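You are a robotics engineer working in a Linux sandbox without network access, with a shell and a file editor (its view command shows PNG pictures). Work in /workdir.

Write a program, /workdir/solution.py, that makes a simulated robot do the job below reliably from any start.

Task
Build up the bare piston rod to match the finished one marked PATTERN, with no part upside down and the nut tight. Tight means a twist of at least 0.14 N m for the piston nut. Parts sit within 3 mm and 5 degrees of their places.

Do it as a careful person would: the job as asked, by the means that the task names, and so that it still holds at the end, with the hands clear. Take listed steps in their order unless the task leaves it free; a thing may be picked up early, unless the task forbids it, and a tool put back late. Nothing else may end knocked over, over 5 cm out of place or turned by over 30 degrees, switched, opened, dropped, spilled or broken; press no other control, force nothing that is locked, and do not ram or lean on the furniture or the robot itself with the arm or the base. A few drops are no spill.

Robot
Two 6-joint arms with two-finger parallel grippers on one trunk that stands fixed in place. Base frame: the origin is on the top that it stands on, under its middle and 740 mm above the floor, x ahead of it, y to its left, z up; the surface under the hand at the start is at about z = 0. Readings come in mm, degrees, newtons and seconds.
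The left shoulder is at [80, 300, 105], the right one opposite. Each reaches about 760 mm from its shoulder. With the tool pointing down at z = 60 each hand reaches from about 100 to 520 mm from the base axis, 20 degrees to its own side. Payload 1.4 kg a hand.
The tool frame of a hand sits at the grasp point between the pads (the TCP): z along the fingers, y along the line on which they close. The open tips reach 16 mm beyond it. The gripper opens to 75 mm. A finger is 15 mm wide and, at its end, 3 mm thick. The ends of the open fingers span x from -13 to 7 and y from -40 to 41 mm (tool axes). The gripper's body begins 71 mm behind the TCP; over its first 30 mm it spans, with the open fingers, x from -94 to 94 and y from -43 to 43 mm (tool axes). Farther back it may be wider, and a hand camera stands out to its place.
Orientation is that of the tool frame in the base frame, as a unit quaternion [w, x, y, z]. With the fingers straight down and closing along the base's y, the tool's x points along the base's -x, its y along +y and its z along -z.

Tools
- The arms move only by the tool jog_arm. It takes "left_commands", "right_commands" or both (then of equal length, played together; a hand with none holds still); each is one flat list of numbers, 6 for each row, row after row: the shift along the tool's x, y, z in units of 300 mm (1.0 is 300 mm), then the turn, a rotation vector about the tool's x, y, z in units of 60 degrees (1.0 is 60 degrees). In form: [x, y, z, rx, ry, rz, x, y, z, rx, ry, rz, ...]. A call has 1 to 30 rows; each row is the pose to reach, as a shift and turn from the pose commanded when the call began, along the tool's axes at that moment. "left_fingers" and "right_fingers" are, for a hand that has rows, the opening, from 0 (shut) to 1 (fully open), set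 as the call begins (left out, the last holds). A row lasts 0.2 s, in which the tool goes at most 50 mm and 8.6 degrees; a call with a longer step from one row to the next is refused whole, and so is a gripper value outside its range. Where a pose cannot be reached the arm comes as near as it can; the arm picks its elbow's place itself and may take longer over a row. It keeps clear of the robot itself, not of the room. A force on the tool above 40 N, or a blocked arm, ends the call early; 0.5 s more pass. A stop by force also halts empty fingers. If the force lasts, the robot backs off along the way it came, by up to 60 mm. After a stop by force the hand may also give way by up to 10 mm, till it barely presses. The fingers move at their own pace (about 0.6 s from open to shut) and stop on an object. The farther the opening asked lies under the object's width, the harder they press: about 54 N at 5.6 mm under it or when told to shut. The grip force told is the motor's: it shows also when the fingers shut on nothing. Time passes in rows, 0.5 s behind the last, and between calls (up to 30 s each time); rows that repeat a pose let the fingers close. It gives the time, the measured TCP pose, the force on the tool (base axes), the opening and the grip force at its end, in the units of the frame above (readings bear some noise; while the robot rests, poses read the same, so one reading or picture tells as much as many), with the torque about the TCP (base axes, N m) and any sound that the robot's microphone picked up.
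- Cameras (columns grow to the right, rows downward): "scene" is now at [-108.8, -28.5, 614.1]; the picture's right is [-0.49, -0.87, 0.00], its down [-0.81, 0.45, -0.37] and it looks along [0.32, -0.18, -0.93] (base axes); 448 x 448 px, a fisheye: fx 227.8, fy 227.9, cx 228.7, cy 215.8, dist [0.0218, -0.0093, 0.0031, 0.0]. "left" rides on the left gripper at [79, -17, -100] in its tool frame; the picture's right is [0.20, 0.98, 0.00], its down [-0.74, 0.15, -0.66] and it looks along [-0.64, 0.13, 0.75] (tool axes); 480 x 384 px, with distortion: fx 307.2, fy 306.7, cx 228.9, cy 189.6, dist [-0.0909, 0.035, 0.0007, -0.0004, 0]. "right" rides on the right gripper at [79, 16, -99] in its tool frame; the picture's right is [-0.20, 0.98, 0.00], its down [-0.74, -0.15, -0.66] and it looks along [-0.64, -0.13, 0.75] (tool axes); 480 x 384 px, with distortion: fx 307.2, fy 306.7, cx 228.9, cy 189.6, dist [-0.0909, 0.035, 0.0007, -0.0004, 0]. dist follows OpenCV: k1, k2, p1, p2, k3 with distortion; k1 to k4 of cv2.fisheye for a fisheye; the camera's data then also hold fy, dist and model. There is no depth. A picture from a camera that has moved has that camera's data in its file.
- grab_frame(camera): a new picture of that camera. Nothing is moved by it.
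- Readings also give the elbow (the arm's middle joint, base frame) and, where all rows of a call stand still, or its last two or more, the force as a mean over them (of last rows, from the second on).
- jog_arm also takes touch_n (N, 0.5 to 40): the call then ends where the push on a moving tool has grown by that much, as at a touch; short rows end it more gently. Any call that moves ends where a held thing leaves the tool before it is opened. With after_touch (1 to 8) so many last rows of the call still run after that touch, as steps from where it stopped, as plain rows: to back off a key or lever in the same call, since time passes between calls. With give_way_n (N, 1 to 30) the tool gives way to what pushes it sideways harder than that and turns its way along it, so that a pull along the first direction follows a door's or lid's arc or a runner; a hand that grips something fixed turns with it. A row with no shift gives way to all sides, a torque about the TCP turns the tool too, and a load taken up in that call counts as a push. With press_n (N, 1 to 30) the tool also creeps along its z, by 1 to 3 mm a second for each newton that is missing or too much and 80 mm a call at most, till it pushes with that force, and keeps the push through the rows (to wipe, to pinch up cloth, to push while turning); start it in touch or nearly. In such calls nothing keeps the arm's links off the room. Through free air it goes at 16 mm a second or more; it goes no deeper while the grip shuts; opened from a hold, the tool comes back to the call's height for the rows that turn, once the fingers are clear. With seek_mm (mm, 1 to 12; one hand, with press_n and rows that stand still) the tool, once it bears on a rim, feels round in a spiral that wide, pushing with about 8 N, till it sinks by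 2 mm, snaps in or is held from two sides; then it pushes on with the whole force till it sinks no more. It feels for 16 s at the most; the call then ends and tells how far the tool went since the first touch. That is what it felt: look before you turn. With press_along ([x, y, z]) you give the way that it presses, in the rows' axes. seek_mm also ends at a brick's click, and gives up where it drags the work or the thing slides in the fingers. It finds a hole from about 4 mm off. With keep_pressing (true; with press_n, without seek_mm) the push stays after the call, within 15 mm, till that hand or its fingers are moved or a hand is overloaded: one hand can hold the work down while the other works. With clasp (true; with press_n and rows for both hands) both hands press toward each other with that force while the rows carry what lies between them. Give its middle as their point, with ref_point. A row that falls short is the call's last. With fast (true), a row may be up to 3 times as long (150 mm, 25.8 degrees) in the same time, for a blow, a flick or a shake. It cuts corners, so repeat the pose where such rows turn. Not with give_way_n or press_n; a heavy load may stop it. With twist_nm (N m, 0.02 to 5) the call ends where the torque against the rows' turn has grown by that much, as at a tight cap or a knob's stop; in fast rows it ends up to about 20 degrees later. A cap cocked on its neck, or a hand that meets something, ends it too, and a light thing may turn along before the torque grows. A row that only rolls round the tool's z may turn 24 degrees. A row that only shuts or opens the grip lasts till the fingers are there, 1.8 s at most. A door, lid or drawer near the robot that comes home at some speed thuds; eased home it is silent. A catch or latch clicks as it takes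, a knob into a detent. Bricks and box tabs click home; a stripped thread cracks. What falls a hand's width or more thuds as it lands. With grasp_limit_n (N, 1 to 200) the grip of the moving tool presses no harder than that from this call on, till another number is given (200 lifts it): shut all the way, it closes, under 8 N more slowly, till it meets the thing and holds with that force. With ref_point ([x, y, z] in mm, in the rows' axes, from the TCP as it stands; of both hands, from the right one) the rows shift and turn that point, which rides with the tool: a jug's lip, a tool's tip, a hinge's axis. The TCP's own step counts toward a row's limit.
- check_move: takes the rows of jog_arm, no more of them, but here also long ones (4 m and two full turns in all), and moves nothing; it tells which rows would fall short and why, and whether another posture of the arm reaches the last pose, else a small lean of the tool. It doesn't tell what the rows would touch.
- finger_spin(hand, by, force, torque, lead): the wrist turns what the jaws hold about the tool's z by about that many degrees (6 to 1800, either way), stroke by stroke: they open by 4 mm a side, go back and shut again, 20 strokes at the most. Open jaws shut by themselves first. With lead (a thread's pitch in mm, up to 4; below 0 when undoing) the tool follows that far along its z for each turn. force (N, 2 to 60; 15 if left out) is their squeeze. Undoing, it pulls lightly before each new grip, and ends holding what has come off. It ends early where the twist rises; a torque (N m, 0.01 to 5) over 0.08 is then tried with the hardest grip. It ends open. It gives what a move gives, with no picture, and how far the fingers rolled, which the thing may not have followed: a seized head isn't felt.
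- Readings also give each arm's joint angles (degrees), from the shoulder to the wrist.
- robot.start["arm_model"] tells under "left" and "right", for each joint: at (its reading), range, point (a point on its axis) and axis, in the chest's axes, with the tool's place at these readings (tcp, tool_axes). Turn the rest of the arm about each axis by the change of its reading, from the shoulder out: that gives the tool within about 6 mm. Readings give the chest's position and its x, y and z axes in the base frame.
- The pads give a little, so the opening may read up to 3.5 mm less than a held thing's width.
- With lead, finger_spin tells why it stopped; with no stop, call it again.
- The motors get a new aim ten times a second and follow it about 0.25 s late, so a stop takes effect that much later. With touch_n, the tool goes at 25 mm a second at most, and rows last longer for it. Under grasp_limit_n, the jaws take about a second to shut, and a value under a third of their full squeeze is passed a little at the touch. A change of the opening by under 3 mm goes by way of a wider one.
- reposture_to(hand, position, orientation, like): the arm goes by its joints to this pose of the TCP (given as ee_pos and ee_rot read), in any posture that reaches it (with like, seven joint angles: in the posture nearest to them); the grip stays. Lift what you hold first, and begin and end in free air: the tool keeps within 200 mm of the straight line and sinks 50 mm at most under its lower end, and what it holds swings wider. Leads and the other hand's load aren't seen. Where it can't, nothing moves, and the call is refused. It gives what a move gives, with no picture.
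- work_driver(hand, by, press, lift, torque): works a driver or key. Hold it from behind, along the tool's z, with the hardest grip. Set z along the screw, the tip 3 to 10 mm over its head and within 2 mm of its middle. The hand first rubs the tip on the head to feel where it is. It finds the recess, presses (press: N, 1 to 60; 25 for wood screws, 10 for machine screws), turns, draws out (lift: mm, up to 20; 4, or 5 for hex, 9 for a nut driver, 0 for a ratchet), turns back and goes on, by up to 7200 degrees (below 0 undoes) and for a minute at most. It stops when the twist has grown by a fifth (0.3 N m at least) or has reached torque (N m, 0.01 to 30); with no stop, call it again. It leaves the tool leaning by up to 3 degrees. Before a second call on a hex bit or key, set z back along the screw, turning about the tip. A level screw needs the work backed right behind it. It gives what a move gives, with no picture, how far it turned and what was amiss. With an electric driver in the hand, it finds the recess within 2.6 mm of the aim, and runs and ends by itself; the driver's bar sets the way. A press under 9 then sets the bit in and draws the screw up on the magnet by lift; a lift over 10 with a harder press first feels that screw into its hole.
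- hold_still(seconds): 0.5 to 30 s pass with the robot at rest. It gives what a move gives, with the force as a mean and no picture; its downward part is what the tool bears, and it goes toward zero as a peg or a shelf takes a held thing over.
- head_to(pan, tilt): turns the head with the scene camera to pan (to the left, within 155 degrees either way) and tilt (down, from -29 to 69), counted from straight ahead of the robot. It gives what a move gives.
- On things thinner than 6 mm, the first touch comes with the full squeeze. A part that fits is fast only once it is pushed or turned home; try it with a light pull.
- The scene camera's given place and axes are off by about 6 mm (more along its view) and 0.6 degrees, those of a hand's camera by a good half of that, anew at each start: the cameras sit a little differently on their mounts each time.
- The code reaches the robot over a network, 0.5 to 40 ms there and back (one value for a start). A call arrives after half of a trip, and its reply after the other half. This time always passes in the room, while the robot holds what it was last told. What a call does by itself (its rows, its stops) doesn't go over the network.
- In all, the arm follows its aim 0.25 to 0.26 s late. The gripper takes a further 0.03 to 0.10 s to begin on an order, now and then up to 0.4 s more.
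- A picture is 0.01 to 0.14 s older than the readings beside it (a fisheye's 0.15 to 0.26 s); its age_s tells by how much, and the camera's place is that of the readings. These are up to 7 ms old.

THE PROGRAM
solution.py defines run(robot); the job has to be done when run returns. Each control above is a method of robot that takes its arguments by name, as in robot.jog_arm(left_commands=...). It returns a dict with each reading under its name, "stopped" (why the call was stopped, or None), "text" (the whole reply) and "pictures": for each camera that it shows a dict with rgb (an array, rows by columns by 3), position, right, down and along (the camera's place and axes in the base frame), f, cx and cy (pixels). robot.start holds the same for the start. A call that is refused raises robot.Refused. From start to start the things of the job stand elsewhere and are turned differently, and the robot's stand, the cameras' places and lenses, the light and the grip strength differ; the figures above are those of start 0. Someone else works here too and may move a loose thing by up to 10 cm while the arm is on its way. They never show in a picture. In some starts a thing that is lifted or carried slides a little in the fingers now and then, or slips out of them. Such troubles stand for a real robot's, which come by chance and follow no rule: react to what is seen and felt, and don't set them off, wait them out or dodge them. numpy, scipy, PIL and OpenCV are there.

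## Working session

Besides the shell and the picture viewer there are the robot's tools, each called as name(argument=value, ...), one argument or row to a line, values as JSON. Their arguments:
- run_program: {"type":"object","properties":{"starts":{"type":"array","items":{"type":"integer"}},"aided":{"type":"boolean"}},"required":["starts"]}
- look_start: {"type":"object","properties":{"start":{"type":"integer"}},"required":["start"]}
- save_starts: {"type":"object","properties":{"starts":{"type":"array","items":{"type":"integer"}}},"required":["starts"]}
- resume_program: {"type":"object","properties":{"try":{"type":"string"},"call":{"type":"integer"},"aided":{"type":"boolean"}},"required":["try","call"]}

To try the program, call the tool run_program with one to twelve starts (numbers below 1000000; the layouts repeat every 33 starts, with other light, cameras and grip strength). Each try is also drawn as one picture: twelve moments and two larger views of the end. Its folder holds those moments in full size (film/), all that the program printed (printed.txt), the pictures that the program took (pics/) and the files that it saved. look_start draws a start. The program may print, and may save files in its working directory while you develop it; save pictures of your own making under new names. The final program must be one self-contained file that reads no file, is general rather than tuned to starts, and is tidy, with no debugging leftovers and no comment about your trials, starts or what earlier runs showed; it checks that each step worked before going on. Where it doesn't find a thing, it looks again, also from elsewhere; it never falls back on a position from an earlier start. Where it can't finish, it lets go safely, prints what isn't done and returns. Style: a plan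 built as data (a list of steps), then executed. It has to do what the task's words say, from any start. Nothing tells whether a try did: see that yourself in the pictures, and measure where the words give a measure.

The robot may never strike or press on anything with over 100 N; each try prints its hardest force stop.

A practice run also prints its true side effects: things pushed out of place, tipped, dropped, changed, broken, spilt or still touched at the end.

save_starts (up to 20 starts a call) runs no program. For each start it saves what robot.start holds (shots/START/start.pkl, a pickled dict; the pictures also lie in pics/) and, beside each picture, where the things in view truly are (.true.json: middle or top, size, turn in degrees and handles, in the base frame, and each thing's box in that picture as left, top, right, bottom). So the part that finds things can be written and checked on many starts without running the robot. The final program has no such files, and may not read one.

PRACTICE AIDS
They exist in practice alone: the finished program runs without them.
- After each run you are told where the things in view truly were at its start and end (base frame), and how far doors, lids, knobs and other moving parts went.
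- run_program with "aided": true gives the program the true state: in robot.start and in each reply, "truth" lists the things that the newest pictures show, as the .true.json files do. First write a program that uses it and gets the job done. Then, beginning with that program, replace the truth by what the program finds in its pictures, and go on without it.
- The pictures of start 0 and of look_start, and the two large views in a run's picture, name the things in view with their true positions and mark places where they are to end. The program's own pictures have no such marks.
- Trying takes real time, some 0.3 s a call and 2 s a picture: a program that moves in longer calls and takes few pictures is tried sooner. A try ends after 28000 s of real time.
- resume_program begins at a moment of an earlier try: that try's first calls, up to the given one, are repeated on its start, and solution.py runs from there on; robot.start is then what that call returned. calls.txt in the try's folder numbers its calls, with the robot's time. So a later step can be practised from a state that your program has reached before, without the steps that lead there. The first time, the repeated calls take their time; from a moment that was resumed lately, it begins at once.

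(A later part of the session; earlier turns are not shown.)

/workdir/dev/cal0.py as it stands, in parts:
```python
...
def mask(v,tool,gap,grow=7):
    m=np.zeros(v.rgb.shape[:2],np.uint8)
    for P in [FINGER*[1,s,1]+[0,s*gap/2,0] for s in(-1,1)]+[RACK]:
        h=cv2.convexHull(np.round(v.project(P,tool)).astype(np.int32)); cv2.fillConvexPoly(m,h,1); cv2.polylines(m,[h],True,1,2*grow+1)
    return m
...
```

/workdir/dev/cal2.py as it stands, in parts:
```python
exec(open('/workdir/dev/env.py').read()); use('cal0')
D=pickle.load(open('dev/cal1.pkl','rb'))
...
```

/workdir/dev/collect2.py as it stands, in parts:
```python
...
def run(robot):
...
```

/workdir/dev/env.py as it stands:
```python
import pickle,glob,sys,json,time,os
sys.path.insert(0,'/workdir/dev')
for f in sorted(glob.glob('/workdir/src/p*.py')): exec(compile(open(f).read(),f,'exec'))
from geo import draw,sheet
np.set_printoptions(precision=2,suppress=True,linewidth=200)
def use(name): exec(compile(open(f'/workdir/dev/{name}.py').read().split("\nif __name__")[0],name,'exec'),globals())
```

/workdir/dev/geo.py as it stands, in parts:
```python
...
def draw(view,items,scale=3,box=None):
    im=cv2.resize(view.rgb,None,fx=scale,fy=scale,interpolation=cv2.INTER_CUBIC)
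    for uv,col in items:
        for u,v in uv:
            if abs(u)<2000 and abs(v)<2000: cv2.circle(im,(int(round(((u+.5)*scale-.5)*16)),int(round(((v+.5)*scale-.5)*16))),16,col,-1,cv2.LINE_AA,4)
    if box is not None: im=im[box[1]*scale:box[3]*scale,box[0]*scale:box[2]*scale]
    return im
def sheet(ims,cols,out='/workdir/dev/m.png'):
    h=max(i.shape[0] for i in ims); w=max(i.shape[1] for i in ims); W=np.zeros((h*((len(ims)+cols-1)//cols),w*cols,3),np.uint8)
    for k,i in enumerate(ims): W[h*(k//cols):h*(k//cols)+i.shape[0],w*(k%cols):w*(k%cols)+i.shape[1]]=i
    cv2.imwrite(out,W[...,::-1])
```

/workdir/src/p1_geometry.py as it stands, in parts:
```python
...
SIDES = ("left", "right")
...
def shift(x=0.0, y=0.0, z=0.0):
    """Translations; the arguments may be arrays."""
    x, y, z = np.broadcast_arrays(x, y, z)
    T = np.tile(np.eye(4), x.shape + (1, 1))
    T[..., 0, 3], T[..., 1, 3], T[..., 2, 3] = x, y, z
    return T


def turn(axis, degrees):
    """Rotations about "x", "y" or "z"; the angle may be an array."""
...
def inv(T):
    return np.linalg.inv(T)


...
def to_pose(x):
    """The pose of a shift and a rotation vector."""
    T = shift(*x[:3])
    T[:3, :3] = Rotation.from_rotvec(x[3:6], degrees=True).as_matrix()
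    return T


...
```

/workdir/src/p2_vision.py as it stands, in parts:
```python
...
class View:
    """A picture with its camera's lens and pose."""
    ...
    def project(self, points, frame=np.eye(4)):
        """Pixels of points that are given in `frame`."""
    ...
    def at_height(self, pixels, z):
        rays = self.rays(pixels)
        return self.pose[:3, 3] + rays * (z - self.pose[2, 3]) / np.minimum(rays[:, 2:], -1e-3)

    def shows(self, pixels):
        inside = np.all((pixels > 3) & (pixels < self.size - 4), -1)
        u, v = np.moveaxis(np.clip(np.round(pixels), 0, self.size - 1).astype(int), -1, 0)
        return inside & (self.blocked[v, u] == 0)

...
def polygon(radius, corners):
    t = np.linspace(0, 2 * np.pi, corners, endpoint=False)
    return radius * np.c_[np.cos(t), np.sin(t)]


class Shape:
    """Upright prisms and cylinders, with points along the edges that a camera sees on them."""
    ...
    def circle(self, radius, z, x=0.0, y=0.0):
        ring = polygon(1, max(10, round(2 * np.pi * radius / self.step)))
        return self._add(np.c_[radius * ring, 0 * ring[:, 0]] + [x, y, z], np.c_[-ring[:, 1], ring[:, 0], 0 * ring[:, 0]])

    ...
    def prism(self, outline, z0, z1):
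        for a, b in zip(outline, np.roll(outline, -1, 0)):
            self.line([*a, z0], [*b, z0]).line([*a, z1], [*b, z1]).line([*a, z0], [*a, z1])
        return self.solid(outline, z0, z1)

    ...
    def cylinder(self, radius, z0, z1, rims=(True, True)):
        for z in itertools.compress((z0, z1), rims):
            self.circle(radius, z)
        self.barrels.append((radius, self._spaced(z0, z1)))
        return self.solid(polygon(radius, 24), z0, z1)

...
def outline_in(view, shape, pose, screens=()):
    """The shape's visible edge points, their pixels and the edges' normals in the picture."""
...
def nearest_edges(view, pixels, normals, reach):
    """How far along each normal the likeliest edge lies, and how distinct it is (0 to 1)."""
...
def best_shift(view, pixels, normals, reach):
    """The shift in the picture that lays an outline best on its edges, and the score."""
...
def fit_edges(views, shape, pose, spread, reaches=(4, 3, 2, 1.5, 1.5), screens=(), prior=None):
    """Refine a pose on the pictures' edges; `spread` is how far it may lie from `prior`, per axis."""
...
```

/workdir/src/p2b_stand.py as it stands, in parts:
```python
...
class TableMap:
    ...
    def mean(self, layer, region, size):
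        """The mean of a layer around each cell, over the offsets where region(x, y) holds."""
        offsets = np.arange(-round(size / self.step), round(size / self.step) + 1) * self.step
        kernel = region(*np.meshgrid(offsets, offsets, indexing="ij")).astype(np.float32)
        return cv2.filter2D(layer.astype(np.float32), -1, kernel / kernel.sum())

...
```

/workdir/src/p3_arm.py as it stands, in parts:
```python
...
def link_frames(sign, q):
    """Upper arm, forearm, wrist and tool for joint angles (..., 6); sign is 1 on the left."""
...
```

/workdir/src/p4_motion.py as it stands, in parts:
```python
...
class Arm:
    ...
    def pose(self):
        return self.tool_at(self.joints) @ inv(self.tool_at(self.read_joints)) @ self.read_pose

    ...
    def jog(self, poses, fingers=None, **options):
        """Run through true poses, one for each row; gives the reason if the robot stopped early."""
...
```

run_program(
  starts=[1,2,3,4,5,8,9,10,11,13,14,15],
)

```text
start 1: the program crashed; ended at 12 s after 20 calls; force stops 0; side effects: none; picture: runs/009_start1/film.png
truly, at the start (base frame, mm): cylinder gland middle [379.0, 230.0, 18.0], turned -77.0 degrees; stop tube middle [380.0, -68.0, 15.0], turned 16.0 degrees; banded piston middle [155.0, -223.0, 13.0], turned -26.0 degrees; cushion ring middle [300.0, 234.0, 6.0], turned -172.0 degrees; piston nut middle [390.0, -137.0, 9.0], turned -91.0 degrees
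truly, at the end (base frame, mm): cylinder gland middle [379.0, 230.0, 18.0], turned -77.0 degrees; stop tube middle [380.0, -68.0, 15.0], turned 16.0 degrees; banded piston middle [155.0, -223.0, 13.0], turned -26.0 degrees; cushion ring middle [300.0, 234.0, 6.0], turned -172.0 degrees; piston nut middle [390.0, -137.0, 9.0], turned -91.0 degrees
0 0 [ 0.79 -1.17  2.4  -0.08 -0.23 -0.17] [3.0, -0.6, 2.0]
0 1 [ 0.79 -1.17  2.5  -0.08 -0.23 -0.17] [1.0, 0.4, -0.4]
0 2 [ 1.09 -0.47  2.39 -0.08 -0.23 -0.17] [0.3, -0.2, -0.8]
0 3 [ 1.09 -0.47  2.39 -0.08 -0.23 -0.17] [1.0, 0.0, -1.4]
0 4 [ 0.56  0.03  0.9  -0.08 -0.34  0.06] [-1.3, 0.7, -0.1]
1 0 [ -8.4  -11.13  13.35   3.36  -0.46   0.95] [-0.7, 0.6, -2.1]
1 1 [-6.57 -8.1  11.9   2.79 -0.46  0.84] [2.3, -0.4, 1.4]
1 2 [-4.65 -6.62  9.65  2.22 -0.69  0.61] [-1.0, 0.6, -0.7]
Traceback (most recent call last):
  File "solution.py", line 655, in call
    self.state = getattr(self.robot, control)(**arguments)
                 ~~~~~~~~~~~~~~~~~~~~~~~~~~~~^^^^^^^^^^^^^
Refused: row 1 steps farther than a row can; nothing moved

The above exception was the direct cause of the following exception:

Traceback (most recent call last):
  File "solution.py", line 678, in run
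    cmd=cmd@to_pose(-0.8*e); arm.jog([cmd])
                             ~~~~~~~^^^^^^^
  File "solution.py", line 606, in jog
    if self.send(rows, fingers, **options):
       ~~~~~~~~~^^^^^^^^^^^^^^^^^^^^^^^^^^
  File "solution.py", line 614, in send
    return self.rig.call("jog_arm", **options)["stopped"]
           ~~~~~~~~~~~~~^^^^^^^^^^^^^^^^^^^^^^
  File "solution.py", line 657, in call
    raise Trouble(f"the robot refused a move: {refusal}") from refusal
<run_path>.Trouble: the robot refused a move: row 1 steps farther than a row can; nothing moved

start 2: the program crashed; ended at 13 s after 21 calls; force stops 0; side effects: none; picture: runs/009_start2/film.png
truly, at the start (base frame, mm): cylinder gland middle [418.0, 134.0, 18.0], turned -62.0 degrees; stop tube middle [355.0, -196.0, 15.0], turned 129.0 degrees; banded piston middle [446.0, -176.0, 13.0], turned 139.0 degrees; cushion ring middle [302.0, 240.0, 6.0], turned -171.0 degrees; piston nut middle [416.0, -275.0, 9.0], turned -5.0 degrees
truly, at the end (base frame, mm): cylinder gland middle [418.0, 134.0, 18.0], turned -62.0 degrees; stop tube middle [355.0, -196.0, 15.0], turned 129.0 degrees; banded piston middle [446.0, -176.0, 13.0], turned 139.0 degrees; cushion ring middle [302.0, 240.0, 6.0], turned -171.0 degrees; piston nut middle [416.0, -275.0, 9.0], turned -5.0 degrees
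0 0 [-0.63  0.53  1.32 -0.09  0.    0.06] [3.0, 0.3, 1.5]
0 1 [ 0.33 -0.49  0.4  -0.09  0.    0.06] [1.5, 1.0, 1.2]
0 2 [ 0.8  -0.21 -0.72  0.25 -0.23 -0.06] [2.3, -0.7, 0.9]
0 3 [ 0.9  -0.21 -0.62  0.37 -0.23 -0.06] [2.2, 0.4, 0.6]
0 4 [ 0.32 -0.3   0.2  -0.09 -0.11 -0.06] [-1.4, 0.1, -1.3]
1 0 [-9.990e+00 -1.132e+01  1.345e+01  3.000e+00  1.000e-02  6.300e-01] [-0.1, -0.5, 0.1]
1 1 [-6.76 -7.66 11.09  1.85 -0.32  0.29] [2.1, 0.4, 0.7]
1 2 [-4.32 -6.24  9.2   1.39 -0.55  0.29] [2.3, -0.5, 1.3]
1 3 [-2.47 -4.34  7.76  1.16 -0.43  0.19] [0.7, 0.2, 0.5]
Traceback (most recent call last):
  File "solution.py", line 655, in call
    self.state = getattr(self.robot, control)(**arguments)
                 ~~~~~~~~~~~~~~~~~~~~~~~~~~~~^^^^^^^^^^^^^
Refused: row 1 steps farther than a row can; nothing moved

The above exception was the direct cause of the following exception:

Traceback (most recent call last):
  File "solution.py", line 678, in run
    cmd=cmd@to_pose(-0.8*e); arm.jog([cmd])
                             ~~~~~~~^^^^^^^
  File "solution.py", line 606, in jog
    if self.send(rows, fingers, **options):
       ~~~~~~~~~^^^^^^^^^^^^^^^^^^^^^^^^^^
  File "solution.py", line 614, in send
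    return self.rig.call("jog_arm", **options)["stopped"]
           ~~~~~~~~~~~~~^^^^^^^^^^^^^^^^^^^^^^
  File "solution.py", line 657, in call
    raise Trouble(f"the robot refused a move: {refusal}") from refusal
<run_path>.Trouble: the robot refused a move: row 1 steps farther than a row can; nothing moved

start 3: the program crashed; ended at 14 s after 21 calls; force stops 0; side effects: none; picture: runs/009_start3/film.png
truly, at the start (base frame, mm): cylinder gland middle [297.0, 217.0, 18.0], turned -96.0 degrees; stop tube middle [189.0, -33.0, 15.0], turned 75.0 degrees; banded piston middle [323.0, -228.0, 13.0], turned -153.0 degrees; cushion ring middle [419.0, 327.0, 6.0], turned 142.0 degrees
truly, at the end (base frame, mm): cylinder gland middle [297.0, 217.0, 18.0], turned -96.0 degrees; stop tube middle [189.0, -33.0, 15.0], turned 75.0 degrees; banded piston middle [323.0, -228.0, 13.0], turned -153.0 degrees; cushion ring middle [419.0, 327.0, 6.0], turned 142.0 degrees
0 0 [-0.86 -0.17  2.03 -0.2   0.   -0.05] [-0.5, 0.3, -0.4]
0 1 [-0.96 -0.16  2.04 -0.2  -0.11 -0.05] [-0.1, 1.1, -1.2]
0 2 [ 3.46  0.05 -1.39  0.49 -0.35  0.28] [1.9, -0.4, 1.2]
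0 3 [ 3.46  0.05 -1.29  0.49 -0.35  0.28] [2.4, 0.1, 0.4]
0 4 [ 2.65  0.06 -1.67  0.49 -0.35  0.28] [-1.7, 0.0, -0.9]
1 0 [ -9.53 -10.8   13.28   3.46  -0.1    0.5 ] [1.8, 0.3, 1.2]
1 1 [-7.19 -8.27 11.38  2.66 -0.44  0.5 ] [0.5, -0.3, 0.5]
1 2 [-4.03 -5.66  9.85  1.85 -0.66  0.05] [-2.7, -0.6, -2.5]
1 3 [-2.28 -4.65  8.26  1.27 -0.66  0.06] [2.3, 0.0, 1.6]
Traceback (most recent call last):
  File "solution.py", line 655, in call
    self.state = getattr(self.robot, control)(**arguments)
                 ~~~~~~~~~~~~~~~~~~~~~~~~~~~~^^^^^^^^^^^^^
Refused: row 1 steps farther than a row can; nothing moved

The above exception was the direct cause of the following exception:

Traceback (most recent call last):
  File "solution.py", line 678, in run
    cmd=cmd@to_pose(-0.8*e); arm.jog([cmd])
                             ~~~~~~~^^^^^^^
  File "solution.py", line 606, in jog
    if self.send(rows, fingers, **options):
       ~~~~~~~~~^^^^^^^^^^^^^^^^^^^^^^^^^^
  File "solution.py", line 614, in send
    return self.rig.call("jog_arm", **options)["stopped"]
           ~~~~~~~~~~~~~^^^^^^^^^^^^^^^^^^^^^^
  File "solution.py", line 657, in call
    raise Trouble(f"the robot refused a move: {refusal}") from refusal
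<run_path>.Trouble: the robot refused a move: row 1 steps farther than a row can; nothing moved

start 4: the program crashed; ended at 12 s after 20 calls; force stops 0; side effects: none; picture: runs/009_start4/film.png
truly, at the start (base frame, mm): cylinder gland middle [340.0, 164.0, 18.0], turned -103.0 degrees; stop tube middle [455.0, -185.0, 15.0], turned 98.0 degrees; banded piston middle [271.0, -329.0, 13.0], turned -6.0 degrees; cushion ring middle [367.0, 93.0, 6.0], turned 1.0 degrees; piston nut middle [440.0, -94.0, 9.0], turned -53.0 degrees
truly, at the end (base frame, mm): cylinder gland middle [340.0, 164.0, 18.0], turned -103.0 degrees; stop tube middle [455.0, -185.0, 15.0], turned 98.0 degrees; banded piston middle [271.0, -329.0, 13.0], turned -6.0 degrees; cushion ring middle [367.0, 93.0, 6.0], turned 1.0 degrees; piston nut middle [440.0, -94.0, 9.0], turned -53.0 degrees
0 0 [-0.1   0.72  0.6  -0.08  0.    0.06] [3.2, 1.3, 0.5]
0 1 [-0.35 -0.38 -0.19 -0.08 -0.11  0.17] [3.3, -0.1, 1.0]
0 2 [ 0.77 -0.59  0.58  0.37  0.11 -0.18] [1.3, 0.0, 0.6]
0 3 [ 1.17  0.2   0.06 -0.08 -0.11 -0.06] [1.7, 0.5, 0.2]
0 4 [ 1.27  0.2   0.06 -0.08 -0.11 -0.06] [2.0, 0.4, 1.0]
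1 0 [-14.89 -14.14  15.53   4.05  -0.12   0.95] [-1.5, -0.1, -0.5]
1 1 [-7.56 -8.32 10.95  2.32 -0.56  0.62] [2.7, 0.3, 1.3]
1 2 [-4.62 -6.01  9.4   1.4  -0.32  0.19] [-2.0, -0.2, -1.8]
Traceback (most recent call last):
  File "solution.py", line 655, in call
    self.state = getattr(self.robot, control)(**arguments)
                 ~~~~~~~~~~~~~~~~~~~~~~~~~~~~^^^^^^^^^^^^^
Refused: row 1 steps farther than a row can; nothing moved

The above exception was the direct cause of the following exception:

Traceback (most recent call last):
  File "solution.py", line 678, in run
    cmd=cmd@to_pose(-0.8*e); arm.jog([cmd])
                             ~~~~~~~^^^^^^^
  File "solution.py", line 606, in jog
    if self.send(rows, fingers, **options):
       ~~~~~~~~~^^^^^^^^^^^^^^^^^^^^^^^^^^
  File "solution.py", line 614, in send
    return self.rig.call("jog_arm", **options)["stopped"]
           ~~~~~~~~~~~~~^^^^^^^^^^^^^^^^^^^^^^
  File "solution.py", line 657, in call
    raise Trouble(f"the robot refused a move: {refusal}") from refusal
<run_path>.Trouble: the robot refused a move: row 1 steps farther than a row can; nothing moved

start 5: the program crashed; ended at 14 s after 22 calls; force stops 0; side effects: none; picture: runs/009_start5/film.png
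truly, at the start (base frame, mm): cylinder gland middle [225.0, 100.0, 18.0], turned -90.0 degrees; stop tube middle [202.0, -211.0, 15.0], turned -54.0 degrees; cushion ring middle [313.0, 144.0, 6.0], turned -42.0 degrees
truly, at the end (base frame, mm): cylinder gland middle [225.0, 100.0, 18.0], turned -90.0 degrees; stop tube middle [202.0, -211.0, 15.0], turned -54.0 degrees; cushion ring middle [313.0, 144.0, 6.0], turned -42.0 degrees
0 0 [-1.2  -1.76  1.34 -0.2  -0.11 -0.28] [0.9, -0.1, -1.1]
0 1 [ 0.61  1.8  -0.52  0.14 -0.34  0.05] [2.5, 0.7, 1.2]
0 2 [ 0.72  1.8  -0.43  0.14 -0.34  0.05] [1.9, 0.0, 0.3]
0 3 [ 0.    1.01 -0.4   0.26 -0.35  0.4 ] [-1.9, -0.3, -0.9]
0 4 [ 1.13 -0.81  1.46 -0.08  0.    0.52] [0.5, -0.3, 1.2]
1 0 [ -9.57 -12.55  15.23   3.47   0.35   0.86] [1.8, 0.2, 0.5]
1 1 [-2.54 -6.51 10.07  1.51 -0.1   0.54] [-2.1, -0.3, -1.2]
1 2 [-1.2  -5.    8.42  1.28 -0.55  0.41] [1.0, -0.1, -0.3]
1 3 [-1.44 -3.32  7.44  0.81 -0.54  0.08] [1.0, 0.6, -0.7]
1 4 [ 1.09 -2.6   5.49  0.58 -0.65  0.08] [-3.0, 0.4, -1.4]
Traceback (most recent call last):
  File "solution.py", line 655, in call
    self.state = getattr(self.robot, control)(**arguments)
                 ~~~~~~~~~~~~~~~~~~~~~~~~~~~~^^^^^^^^^^^^^
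Refused: row 1 steps farther than a row can; nothing moved

The above exception was the direct cause of the following exception:

Traceback (most recent call last):
  File "solution.py", line 678, in run
    cmd=cmd@to_pose(-0.8*e); arm.jog([cmd])
                             ~~~~~~~^^^^^^^
  File "solution.py", line 606, in jog
    if self.send(rows, fingers, **options):
       ~~~~~~~~~^^^^^^^^^^^^^^^^^^^^^^^^^^
  File "solution.py", line 614, in send
    return self.rig.call("jog_arm", **options)["stopped"]
           ~~~~~~~~~~~~~^^^^^^^^^^^^^^^^^^^^^^
  File "solution.py", line 657, in call
    raise Trouble(f"the robot refused a move: {refusal}") from refusal
<run_path>.Trouble: the robot refused a move: row 1 steps farther than a row can; nothing moved

start 8: the program crashed; ended at 13 s after 20 calls; force stops 0; side effects: none; picture: runs/009_start8/film.png
truly, at the start (base frame, mm): cylinder gland middle [233.0, 138.0, 18.0], turned -86.0 degrees; stop tube middle [432.0, -199.0, 15.0], turned 73.0 degrees; banded piston middle [462.0, -81.0, 13.0], turned -6.0 degrees; cushion ring middle [369.0, -138.0, 6.0], turned 98.0 degrees; piston nut middle [234.0, -143.0, 9.0], turned 52.0 degrees
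truly, at the end (base frame, mm): cylinder gland middle [233.0, 138.0, 18.0], turned -86.0 degrees; stop tube middle [432.0, -199.0, 15.0], turned 73.0 degrees; banded piston middle [462.0, -81.0, 13.0], turned -6.0 degrees; cushion ring middle [369.0, -138.0, 6.0], turned 98.0 degrees; piston nut middle [234.0, -143.0, 9.0], turned 52.0 degrees
0 0 [ 0.64  1.61  2.09 -0.21  0.   -0.4 ] [-1.6, 0.4, -1.7]
0 1 [ 1.32  1.49  1.38  0.14 -0.12  0.06] [2.3, 0.0, 0.5]
0 2 [-0.14 -0.38  0.32  0.03 -0.34  0.17] [-3.4, 1.0, -2.0]
0 3 [ 0.43 -1.59  0.    0.03 -0.34  0.29] [1.3, 0.3, -0.3]
0 4 [ 0.66 -1.    0.8   0.03 -0.23  0.29] [1.2, -0.5, 1.1]
1 0 [ -9.72 -11.99  14.62   3.12   0.12   0.86] [0.2, 0.6, -0.2]
1 1 [-6.9  -9.51 12.    2.43 -0.33  0.51] [1.4, 0.0, 1.2]
1 2 [-4.35 -7.68 10.04  1.97 -0.43  0.17] [-0.4, -0.2, -0.9]
Traceback (most recent call last):
  File "solution.py", line 655, in call
    self.state = getattr(self.robot, control)(**arguments)
                 ~~~~~~~~~~~~~~~~~~~~~~~~~~~~^^^^^^^^^^^^^
Refused: row 1 steps farther than a row can; nothing moved

The above exception was the direct cause of the following exception:

Traceback (most recent call last):
  File "solution.py", line 678, in run
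    cmd=cmd@to_pose(-0.8*e); arm.jog([cmd])
                             ~~~~~~~^^^^^^^
  File "solution.py", line 606, in jog
    if self.send(rows, fingers, **options):
       ~~~~~~~~~^^^^^^^^^^^^^^^^^^^^^^^^^^
  File "solution.py", line 614, in send
    return self.rig.call("jog_arm", **options)["stopped"]
           ~~~~~~~~~~~~~^^^^^^^^^^^^^^^^^^^^^^
  File "solution.py", line 657, in call
    raise Trouble(f"the robot refused a move: {refusal}") from refusal
<run_path>.Trouble: the robot refused a move: row 1 steps farther than a row can; nothing moved

start 9: the program crashed; ended at 9 s after 15 calls; force stops 0; side effects: none; picture: runs/009_start9/film.png
truly, at the start (base frame, mm): cylinder gland middle [216.0, 184.0, 18.0], turned -75.0 degrees; stop tube middle [239.0, 49.0, 15.0], turned 76.0 degrees; banded piston middle [465.0, 107.0, 13.0], turned 121.0 degrees; cushion ring middle [370.0, 140.0, 6.0], turned 84.0 degrees; piston nut middle [264.0, -54.0, 9.0], turned 36.0 degrees
truly, at the end (base frame, mm): cylinder gland middle [216.0, 184.0, 18.0], turned -75.0 degrees; stop tube middle [239.0, 49.0, 15.0], turned 76.0 degrees; banded piston middle [465.0, 107.0, 13.0], turned 121.0 degrees; cushion ring middle [370.0, 140.0, 6.0], turned 84.0 degrees; piston nut middle [264.0, -54.0, 9.0], turned 36.0 degrees
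0 0 [-12.09   1.73   2.71  -0.23  -2.63  -0.16] [-1.5, 0.0, -2.8]
0 1 [-8.63  1.05  1.79 -0.23 -2.41 -0.16] [3.7, -0.8, 0.5]
0 2 [-5.69  1.09  2.89  0.   -2.06 -0.17] [-1.2, -0.9, -0.8]
0 3 [-4.79  1.36  2.76 -0.11 -1.95 -0.16] [2.7, 0.0, -0.2]
Traceback (most recent call last):
  File "solution.py", line 655, in call
    self.state = getattr(self.robot, control)(**arguments)
                 ~~~~~~~~~~~~~~~~~~~~~~~~~~~~^^^^^^^^^^^^^
Refused: row 1 steps farther than a row can; nothing moved

The above exception was the direct cause of the following exception:

Traceback (most recent call last):
  File "solution.py", line 678, in run
    cmd=cmd@to_pose(-0.8*e); arm.jog([cmd])
                             ~~~~~~~^^^^^^^
  File "solution.py", line 606, in jog
    if self.send(rows, fingers, **options):
       ~~~~~~~~~^^^^^^^^^^^^^^^^^^^^^^^^^^
  File "solution.py", line 614, in send
    return self.rig.call("jog_arm", **options)["stopped"]
           ~~~~~~~~~~~~~^^^^^^^^^^^^^^^^^^^^^^
  File "solution.py", line 657, in call
    raise Trouble(f"the robot refused a move: {refusal}") from refusal
<run_path>.Trouble: the robot refused a move: row 1 steps farther than a row can; nothing moved

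start 10: the program crashed; ended at 13 s after 20 calls; force stops 0; side effects: none; picture: runs/009_start10/film.png
truly, at the start (base frame, mm): cylinder gland middle [208.0, 236.0, 18.0], turned -91.0 degrees; stop tube middle [305.0, -202.0, 15.0], turned 8.0 degrees; banded piston middle [260.0, 156.0, 13.0], turned 109.0 degrees; cushion ring middle [342.0, 151.0, 6.0], turned 99.0 degrees; piston nut middle [258.0, -85.0, 9.0], turned -16.0 degrees
truly, at the end (base frame, mm): cylinder gland middle [208.0, 236.0, 18.0], turned -91.0 degrees; stop tube middle [305.0, -202.0, 15.0], turned 8.0 degrees; banded piston middle [260.0, 156.0, 13.0], turned 109.0 degrees; cushion ring middle [342.0, 151.0, 6.0], turned 99.0 degrees; piston nut middle [258.0, -85.0, 9.0], turned -16.0 degrees
0 0 [-2.87 -0.19  1.3  -0.21 -0.68 -0.05] [0.3, 0.0, -0.2]
0 1 [-0.59 -0.34  0.82 -0.09 -0.46 -0.05] [3.4, 0.1, 1.6]
0 2 [ 1.74 -0.48  1.55 -0.09 -0.23  0.06] [3.4, 0.8, 1.2]
0 3 [ 0.25  0.85  1.09  0.37 -0.35 -0.06] [-2.2, -0.2, -1.9]
0 4 [ 1.66  0.22  1.85  0.26 -0.    0.05] [1.9, -0.1, 0.7]
1 0 [ -8.09 -11.07  14.57   3.58   0.     0.85] [1.4, -0.4, -0.1]
1 1 [-5.87 -8.72 12.24  2.66 -0.33  0.51] [1.5, 0.6, 0.4]
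1 2 [-3.42 -7.14 10.85  2.09 -0.33  0.52] [0.7, 0.6, 0.0]
Traceback (most recent call last):
  File "solution.py", line 655, in call
    self.state = getattr(self.robot, control)(**arguments)
                 ~~~~~~~~~~~~~~~~~~~~~~~~~~~~^^^^^^^^^^^^^
Refused: row 1 steps farther than a row can; nothing moved

The above exception was the direct cause of the following exception:

Traceback (most recent call last):
  File "solution.py", line 678, in run
    cmd=cmd@to_pose(-0.8*e); arm.jog([cmd])
                             ~~~~~~~^^^^^^^
  File "solution.py", line 606, in jog
    if self.send(rows, fingers, **options):
       ~~~~~~~~~^^^^^^^^^^^^^^^^^^^^^^^^^^
  File "solution.py", line 614, in send
    return self.rig.call("jog_arm", **options)["stopped"]
           ~~~~~~~~~~~~~^^^^^^^^^^^^^^^^^^^^^^
  File "solution.py", line 657, in call
    raise Trouble(f"the robot refused a move: {refusal}") from refusal
<run_path>.Trouble: the robot refused a move: row 1 steps farther than a row can; nothing moved

start 11: the program crashed; ended at 13 s after 21 calls; force stops 0; side effects: none; picture: runs/009_start11/film.png
truly, at the start (base frame, mm): cylinder gland middle [410.0, 114.0, 18.0], turned -95.0 degrees; stop tube middle [224.0, -204.0, 15.0], turned -144.0 degrees; banded piston middle [149.0, -78.0, 13.0], turned -56.0 degrees; cushion ring middle [449.0, -36.0, 6.0], turned -12.0 degrees; piston nut middle [436.0, -300.0, 9.0], turned 14.0 degrees
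truly, at the end (base frame, mm): cylinder gland middle [410.0, 114.0, 18.0], turned -95.0 degrees; stop tube middle [224.0, -204.0, 15.0], turned -144.0 degrees; banded piston middle [149.0, -78.0, 13.0], turned -56.0 degrees; cushion ring middle [449.0, -36.0, 6.0], turned -12.0 degrees; piston nut middle [436.0, -300.0, 9.0], turned 14.0 degrees
0 0 [-0.7  -0.07  3.23 -0.09  0.    0.06] [-1.4, -0.1, -1.8]
0 1 [-0.63  0.23  1.83 -0.2  -0.11  0.06] [-3.6, 0.3, -1.7]
0 2 [ 0.35  0.21  1.21 -0.09 -0.11  0.06] [1.1, 0.4, -0.1]
0 3 [ 1.51 -0.41 -0.02  0.37 -0.46 -0.06] [1.1, -0.4, -0.3]
0 4 [ 1.51 -0.41 -0.12  0.37 -0.46 -0.06] [0.3, 0.5, -0.7]
1 0 [ -8.49 -11.31  13.44   3.35  -0.33   0.61] [4.1, 0.6, 1.7]
1 1 [-6.46 -9.32 10.71  2.55 -0.57  0.73] [1.9, -1.6, 0.6]
1 2 [-3.69 -6.46  9.73  1.74 -0.55  0.28] [-0.2, 1.1, -1.0]
1 3 [-2.11 -5.    8.89  1.39 -0.66  0.28] [1.9, -0.8, -0.2]
Traceback (most recent call last):
  File "solution.py", line 655, in call
    self.state = getattr(self.robot, control)(**arguments)
                 ~~~~~~~~~~~~~~~~~~~~~~~~~~~~^^^^^^^^^^^^^
Refused: row 1 steps farther than a row can; nothing moved

The above exception was the direct cause of the following exception:

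Traceback (most recent call last):
  File "solution.py", line 678, in run
    cmd=cmd@to_pose(-0.8*e); arm.jog([cmd])
                             ~~~~~~~^^^^^^^
  File "solution.py", line 606, in jog
    if self.send(rows, fingers, **options):
       ~~~~~~~~~^^^^^^^^^^^^^^^^^^^^^^^^^^
  File "solution.py", line 614, in send
    return self.rig.call("jog_arm", **options)["stopped"]
           ~~~~~~~~~~~~~^^^^^^^^^^^^^^^^^^^^^^
  File "solution.py", line 657, in call
    raise Trouble(f"the robot refused a move: {refusal}") from refusal
<run_path>.Trouble: the robot refused a move: row 1 steps farther than a row can; nothing moved

start 13: the program crashed; ended at 14 s after 22 calls; force stops 0; side effects: none; picture: runs/009_start13/film.png
truly, at the start (base frame, mm): cylinder gland middle [406.0, 90.0, 18.0], turned -97.0 degrees; stop tube middle [366.0, -281.0, 15.0], turned 149.0 degrees; banded piston middle [428.0, -137.0, 13.0], turned -52.0 degrees; cushion ring middle [207.0, -4.0, 6.0], turned 6.0 degrees; piston nut middle [344.0, 28.0, 9.0], turned -18.0 degrees
truly, at the end (base frame, mm): cylinder gland middle [406.0, 90.0, 18.0], turned -97.0 degrees; stop tube middle [366.0, -281.0, 15.0], turned 149.0 degrees; banded piston middle [428.0, -137.0, 13.0], turned -52.0 degrees; cushion ring middle [207.0, -4.0, 6.0], turned 6.0 degrees; piston nut middle [344.0, 28.0, 9.0], turned -18.0 degrees
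0 0 [ 1.11 -1.4   1.68  0.02 -0.11 -0.29] [-1.8, 0.3, -2.3]
0 1 [ 0.79 -0.6   0.29  0.03 -0.23  0.06] [-1.7, 0.0, -0.6]
0 2 [ 0.4  -0.09  0.2   0.03 -0.23  0.17] [-3.4, -0.5, -2.4]
0 3 [ 0.42  0.61  0.5   0.03 -0.23  0.17] [1.1, -0.2, 0.9]
0 4 [-0.26  0.92  1.11  0.03 -0.23  0.17] [-1.7, 0.1, -1.0]
1 0 [-10.48 -10.41  14.94   3.24   0.23   0.75] [1.4, -0.3, 0.3]
1 1 [-4.63 -5.87  9.96  1.74 -0.44  0.4 ] [-0.5, 0.5, 0.4]
1 2 [-2.28 -4.76  8.35  1.28 -0.67  0.4 ] [2.4, 0.5, 1.4]
1 3 [-1.21 -3.1   7.53  0.94 -0.55  0.41] [0.0, -0.2, -0.9]
1 4 [ 0.05 -1.81  6.18  0.47 -0.88 -0.05] [0.5, 0.1, 0.9]
Traceback (most recent call last):
  File "solution.py", line 655, in call
    self.state = getattr(self.robot, control)(**arguments)
                 ~~~~~~~~~~~~~~~~~~~~~~~~~~~~^^^^^^^^^^^^^
Refused: row 1 steps farther than a row can; nothing moved

The above exception was the direct cause of the following exception:

Traceback (most recent call last):
  File "solution.py", line 678, in run
    cmd=cmd@to_pose(-0.8*e); arm.jog([cmd])
                             ~~~~~~~^^^^^^^
  File "solution.py", line 606, in jog
    if self.send(rows, fingers, **options):
       ~~~~~~~~~^^^^^^^^^^^^^^^^^^^^^^^^^^
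  File "solution.py", line 614, in send
    return self.rig.call("jog_arm", **options)["stopped"]
           ~~~~~~~~~~~~~^^^^^^^^^^^^^^^^^^^^^^
  File "solution.py", line 657, in call
    raise Trouble(f"the robot refused a move: {refusal}") from refusal
<run_path>.Trouble: the robot refused a move: row 1 steps farther than a row can; nothing moved

start 14: the program crashed; ended at 13 s after 20 calls; force stops 0; side effects: none; picture: runs/009_start14/film.png
truly, at the start (base frame, mm): cylinder gland middle [136.0, 84.0, 18.0], turned -115.0 degrees; stop tube middle [330.0, -352.0, 15.0], turned 173.0 degrees; banded piston middle [330.0, -188.0, 13.0], turned 171.0 degrees; cushion ring middle [217.0, 222.0, 6.0], turned 167.0 degrees
truly, at the end (base frame, mm): cylinder gland middle [136.0, 84.0, 18.0], turned -115.0 degrees; stop tube middle [330.0, -352.0, 15.0], turned 173.0 degrees; banded piston middle [330.0, -188.0, 13.0], turned 171.0 degrees; cushion ring middle [217.0, 222.0, 6.0], turned 167.0 degrees
0 0 [-0.88  1.43  1.13 -0.09 -0.11 -0.17] [4.1, -0.9, 1.8]
0 1 [ 1.74 -1.42  0.35  0.38 -0.12  0.28] [0.0, 0.2, 0.5]
0 2 [ 1.41 -2.02 -0.14  0.26 -0.12  0.4 ] [-0.7, 0.1, -0.3]
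0 3 [-0.01  0.41  0.8  -0.43  0.23 -0.17] [-1.5, 0.4, -1.9]
0 4 [-0.2   0.82  0.71 -0.43  0.12 -0.17] [-1.5, -0.1, -1.1]
1 0 [-14.9  -13.33  15.28   4.26  -0.11   0.6 ] [-0.8, 0.5, -1.3]
1 1 [-7.45 -7.34 10.82  2.54 -0.32  0.17] [-1.4, 0.0, -0.9]
1 2 [-5.02 -5.5   8.75  1.62 -0.43  0.29] [0.3, 0.4, -0.8]
Traceback (most recent call last):
  File "solution.py", line 655, in call
    self.state = getattr(self.robot, control)(**arguments)
                 ~~~~~~~~~~~~~~~~~~~~~~~~~~~~^^^^^^^^^^^^^
Refused: row 1 steps farther than a row can; nothing moved

The above exception was the direct cause of the following exception:

Traceback (most recent call last):
  File "solution.py", line 678, in run
    cmd=cmd@to_pose(-0.8*e); arm.jog([cmd])
                             ~~~~~~~^^^^^^^
  File "solution.py", line 606, in jog
    if self.send(rows, fingers, **options):
       ~~~~~~~~~^^^^^^^^^^^^^^^^^^^^^^^^^^
  File "solution.py", line 614, in send
    return self.rig.call("jog_arm", **options)["stopped"]
           ~~~~~~~~~~~~~^^^^^^^^^^^^^^^^^^^^^^
  File "solution.py", line 657, in call
    raise Trouble(f"the robot refused a move: {refusal}") from refusal
<run_path>.Trouble: the robot refused a move: row 1 steps farther than a row can; nothing moved

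start 15: the program crashed; ended at 15 s after 23 calls; force stops 0; side effects: none; picture: runs/009_start15/film.png
truly, at the start (base frame, mm): cylinder gland middle [250.0, 69.0, 18.0], turned -94.0 degrees; stop tube middle [202.0, -85.0, 15.0], turned 7.0 degrees; banded piston middle [509.0, -159.0, 13.0], turned 37.0 degrees; cushion ring middle [353.0, -24.0, 6.0], turned -10.0 degrees; piston nut middle [249.0, -254.0, 9.0], turned -154.0 degrees
truly, at the end (base frame, mm): cylinder gland middle [250.0, 69.0, 18.0], turned -94.0 degrees; stop tube middle [202.0, -85.0, 15.0], turned 7.0 degrees; banded piston middle [509.0, -159.0, 13.0], turned 37.0 degrees; cushion ring middle [353.0, -24.0, 6.0], turned -10.0 degrees; piston nut middle [249.0, -254.0, 9.0], turned -154.0 degrees
0 0 [ 0.81 -0.3   2.98 -0.08  0.35  0.06] [0.6, -0.1, -1.9]
0 1 [-1.73  0.44 -2.14  0.14 -0.57 -0.17] [-0.6, 0.2, -0.7]
0 2 [ 1.08 -1.21 -0.93 -0.2  -0.11  0.29] [0.6, 0.7, 1.2]
0 3 [ 0.45 -0.09  0.89  0.03  0.23 -0.06] [-2.1, -0.2, -1.0]
0 4 [ 0.35  0.01  0.9   0.03  0.23 -0.06] [-1.4, 0.2, -0.3]
1 0 [-12.67 -11.36  14.34   4.27   0.     0.72] [-2.6, -0.9, -2.1]
1 1 [-5.7  -6.88 10.2   2.66 -0.44  0.27] [-1.5, -0.9, -1.5]
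1 2 [-2.87 -4.04  8.1   1.62 -0.43  0.29] [-1.0, -0.2, -0.7]
1 3 [-0.61 -2.35  6.74  0.82 -0.55  0.3 ] [0.4, 0.4, -0.8]
1 4 [ 0.42 -1.22  4.87  0.36 -0.77 -0.04] [1.7, 0.4, 1.7]
2 0 [43.68 13.64  9.73 -1.67 -1.38  1.17] [-3.7, 0.4, -1.8]
Traceback (most recent call last):
  File "solution.py", line 678, in run
    cmd=cmd@to_pose(-0.8*e); arm.jog([cmd])
                             ~~~~~~~^^^^^^^
  File "solution.py", line 603, in jog
    raise Trouble(f"the {self.side} hand cannot reach that far")
<run_path>.Trouble: the right hand cannot reach that far
```

```bash
cd /workdir
cat > dev/t15.py <<'EOF'
exec(open('/workdir/dev/env.py').read()); use('cal2')
out=[]; cal={}
for f in D:
    x,R,A=fit(f,'off'); L=pickle.load(open(f,'rb')); cal[f]=dict(x=x,stand=D[f]['stand']@shift(x[0],x[1])@turn('z',x[2]))
    for i,l in enumerate(L['log']):
        if l['cam']=='scene': continue
        k=SIDES.index(l['cam']); s=l['cam']; sign=A[s]['sign']; q=rq(l['r'],s)
        T=link_frames(sign,q+x[4+12*k:10+12*k])[3]@inv(link_frames(sign,q)[3])@rp(l['r'],s); M=A[s]['M']@to_pose(x[10+12*k:16+12*k])
        out.append(dict(f=f,i=i,tag=l['tag'],side=s,tool=T,M=M,pic=l['pic'],truth=l['truth'],stand=cal[f]['stand']))
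pickle.dump(out,open('dev/views.pkl','wb')); pickle.dump(cal,open('dev/cal.pkl','wb'))
ims={}
for o in out:
    for t in o['truth'] or []:
        if t['name']==o['tag']:
            v=View(o['pic'],o['tool']@o['M']); c=v.project(np.array(t['centre'])); r=int(t['size'][1]*1.0+8)
            if min(c)>r and c[0]<480-r:
                im=v.rgb[int(c[1])-r:int(c[1])+r,int(c[0])-r:int(c[0])+r][::-1,::-1]; ims.setdefault(t['name'],[]).append(cv2.resize(im,(270,270),interpolation=cv2.INTER_CUBIC))
print({k:len(v) for k,v in ims.items()})
sheet(sum([v[::2][:6] for v in ims.values()],[]),6)
EOF
python3 dev/t15.py
```

```text
{'cylinder gland': 19, 'banded piston': 19, 'stop tube': 20, 'cushion ring': 19, 'piston nut': 18}
```

View /workdir/dev/m.png

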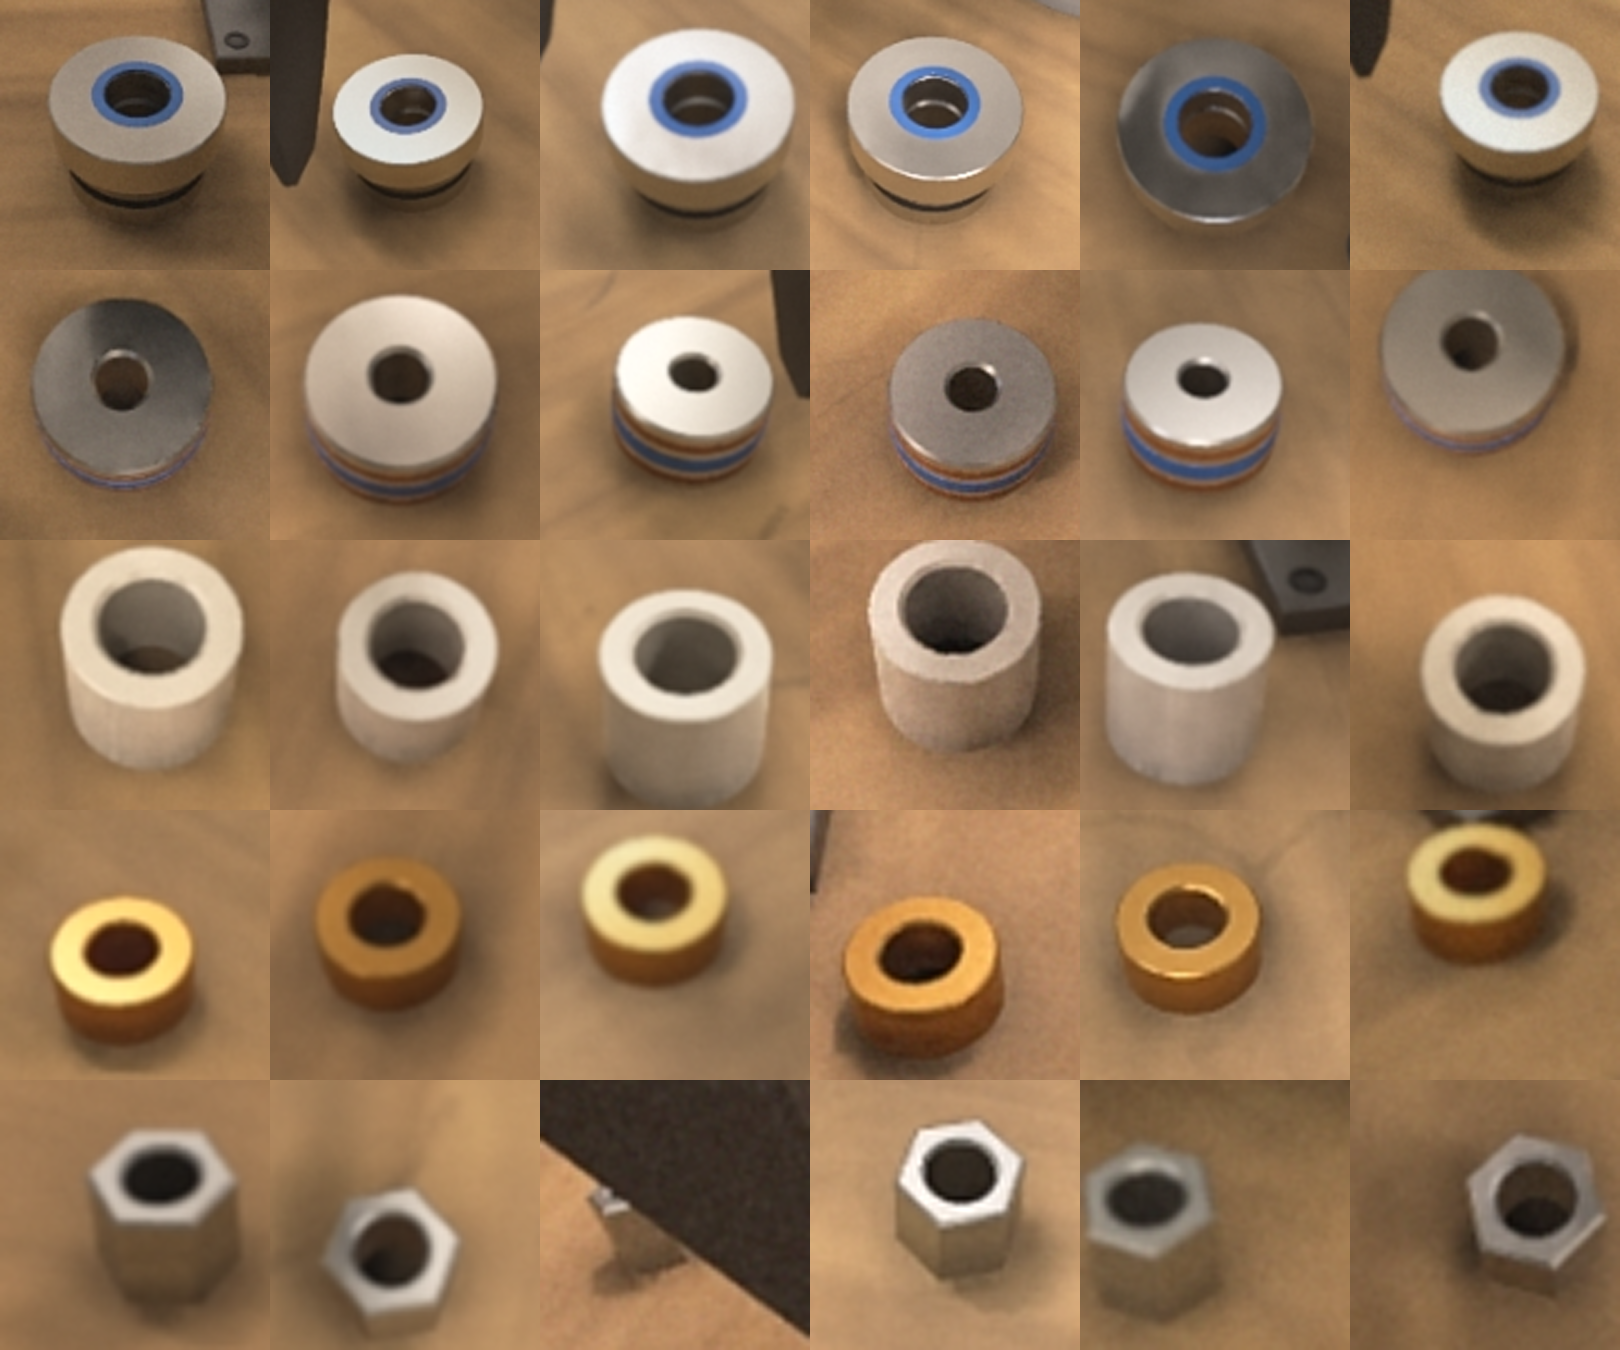

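```bash
cd /workdir && cat > dev/t16.py <<'EOF'
exec(open('/workdir/dev/env.py').read()); use('cal0')
exec(open('dev/cal1.py').read().split('\n',1)[1].split('S=stand_shape')[0])
O=pickle.load(open('dev/views.pkl','rb'))
def ring(R,h,b,extra=()):
    s=Shape(2).cylinder(R,0,h).circle(b,h)
    for r,z in extra: s.circle(r,z)
    return s
hexa=lambda R: polygon(R,6)@turn('z',30)[:2,:2].T
MK={'cylinder gland':(lambda d:Shape(2).cylinder(d[0],d[1],36).cylinder(d[2],0,d[1],(1,0)).circle(d[3],36).circle(d[4],36).circle(d[2],d[5]).circle(d[2],d[6]),[27,22,23,10.3,14,9,13]),
 'banded piston':(lambda d:ring(d[0],26,d[1],[(d[0],z) for z in d[2:]]),[23,6.8,2,6.5,9,17,19.5,24]),
 'stop tube':(lambda d:ring(d[0],30,d[1]),[17,10.8]),'cushion ring':(lambda d:ring(d[0],12,d[1]),[13,6.8]),
 'piston nut':(lambda d:Shape(1.5).prism(hexa(d[0]),0,18).circle(d[1],18),[10.97,6.2])}
ims=[]; errs={}
for name,(mk,d) in MK.items():
    d=np.array(d,float); S=mk(d); items=[]
    for o in O:
        for t in o['truth'] or []:
            if t['name']!=name: continue
            v=View(o['pic'],o['tool']@o['M']); v.blocked=mask(v,o['tool'],75,8); P=shift(*t['centre'][:2])@turn('z',t['yaw'])
            if np.linalg.norm(v.pose[:3,3]-t['centre'])>300 or not v.shows(outline_in(v,S,P)[1]).all(): continue
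            _,px,n=outline_in(v,S,P); dd,s=best_shift(v,px,n,20); c=v.at_height(px.mean(0)+[[0,0],dd],20); P1=shift(*(c[1]-c[0]))@P
            F=fit_edges([v],S,P1,(5,5,.7,.3,.3,5),(3,2,1.5,1.5))
            if F.quality>.35: items.append((v,F.pose,F.quality)); errs.setdefault((o['f'][9:-8],o['side']),[]).append((F.pose[:3,3]-P[:3,3])[:2])
    for it in range(4):
        S=mk(d); H=np.eye(len(d))*1e-2; g=np.zeros(len(d)); new=[]
        for v,P,q in items:
            F=fit_edges([v],S,P,(5,5,.7,.3,.3,5),(1.5,)); new.append((v,F.pose,F.quality)); pts,px,n=outline_in(v,S,F.pose); off,w=nearest_edges(v,px,n,1.5); w=w/(1+(off/.6)**2)**2
            J=np.zeros((len(px),len(d)))
            for j,e in enumerate(np.eye(len(d))):
                p2=outline_in(v,mk(d+1e-4*e),F.pose)[1]
                if len(p2)==len(px): J[:,j]=np.clip(((p2-px)*n).sum(1)/1e-4,-5,5)
            H+=J.T@(J*w[:,None]); g+=J.T@(w*off)
        d=d+np.linalg.solve(H,g); items=new
    print(name,len(items),d,'q',np.percentile([q for _,_,q in items],[5,50,95]))
    for v,P,q in sorted(items,key=lambda i:np.linalg.norm(i[0].pose[:3,3]-i[1][:3,3]))[:5]:
        px=outline_in(v,mk(d),P)[1]; c=px.mean(0).astype(int); r=int(np.ptp(px,axis=0).max()*.6); ims.append(cv2.resize(draw(v,[(px,(255,0,0))],5,(max(c[0]-r,0),max(c[1]-r,0),c[0]+r,c[1]+r))[::-1,::-1],(320,320)))
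for k,e in sorted(errs.items()): e=np.array(e); print(k,len(e),e.mean(0),e.std(0))
sheet(ims,5)
EOF
python3 dev/t16.py
```

```text
cylinder gland 22 [26.95 21.77 23.14 10.18 14.    9.35 13.39] q [0.77 0.83 0.87]
banded piston 29 [22.94  6.87  2.39  6.36  8.97 17.06 19.54 23.84] q [0.44 0.51 0.65]
stop tube 52 [17.   10.57] q [0.78 0.84 0.88]
cushion ring 54 [12.7   6.84] q [0.77 0.93 0.98]
piston nut 36 [10.85  5.9 ] q [0.6 0.7 0.8]
('start12', 'left') 8 [-0.2  -1.89] [2.08 1.09]
('start12', 'right') 13 [-3.85 -3.39] [1.86 1.37]
('start18', 'left') 6 [ 2.88 -2.06] [2.93 1.4 ]
('start18', 'right') 9 [ 0.85 -2.24] [1.95 1.62]
('start2', 'left') 4 [ 6.94 -4.16] [0.41 1.3 ]
('start2', 'right') 10 [-0.63 -7.94] [0.97 1.66]
('start21', 'left') 5 [ 2.28 -2.81] [0.44 1.99]
('start21', 'right') 13 [-1.07 -5.71] [3.68 1.68]
('start23', 'left') 13 [3.77 2.47] [1.6  1.29]
('start23', 'right') 10 [4.61 1.11] [2.26 1.35]
('start24', 'left') 13 [ 9.12 -6.8 ] [2.22 1.44]
('start24', 'right') 11 [ 6.86 -8.83] [3.03 2.7 ]
('start27', 'left') 11 [ 7.66 -0.47] [2.44 1.05]
('start27', 'right') 9 [ 8.96 -1.15] [0.96 1.81]
('start28', 'left') 8 [0.61 6.86] [1.32 1.19]
('start28', 'right') 8 [4.59 3.01] [1.37 1.14]
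('start31', 'left') 17 [6.05 0.74] [1.48 2.15]
('start31', 'right') 2 [ 7.05 -1.61] [0.17 1.86]
('start5', 'left') 7 [-11.97   5.5 ] [2.21 1.73]
('start5', 'right') 16 [-9.56  2.11] [1.17 1.22]
```

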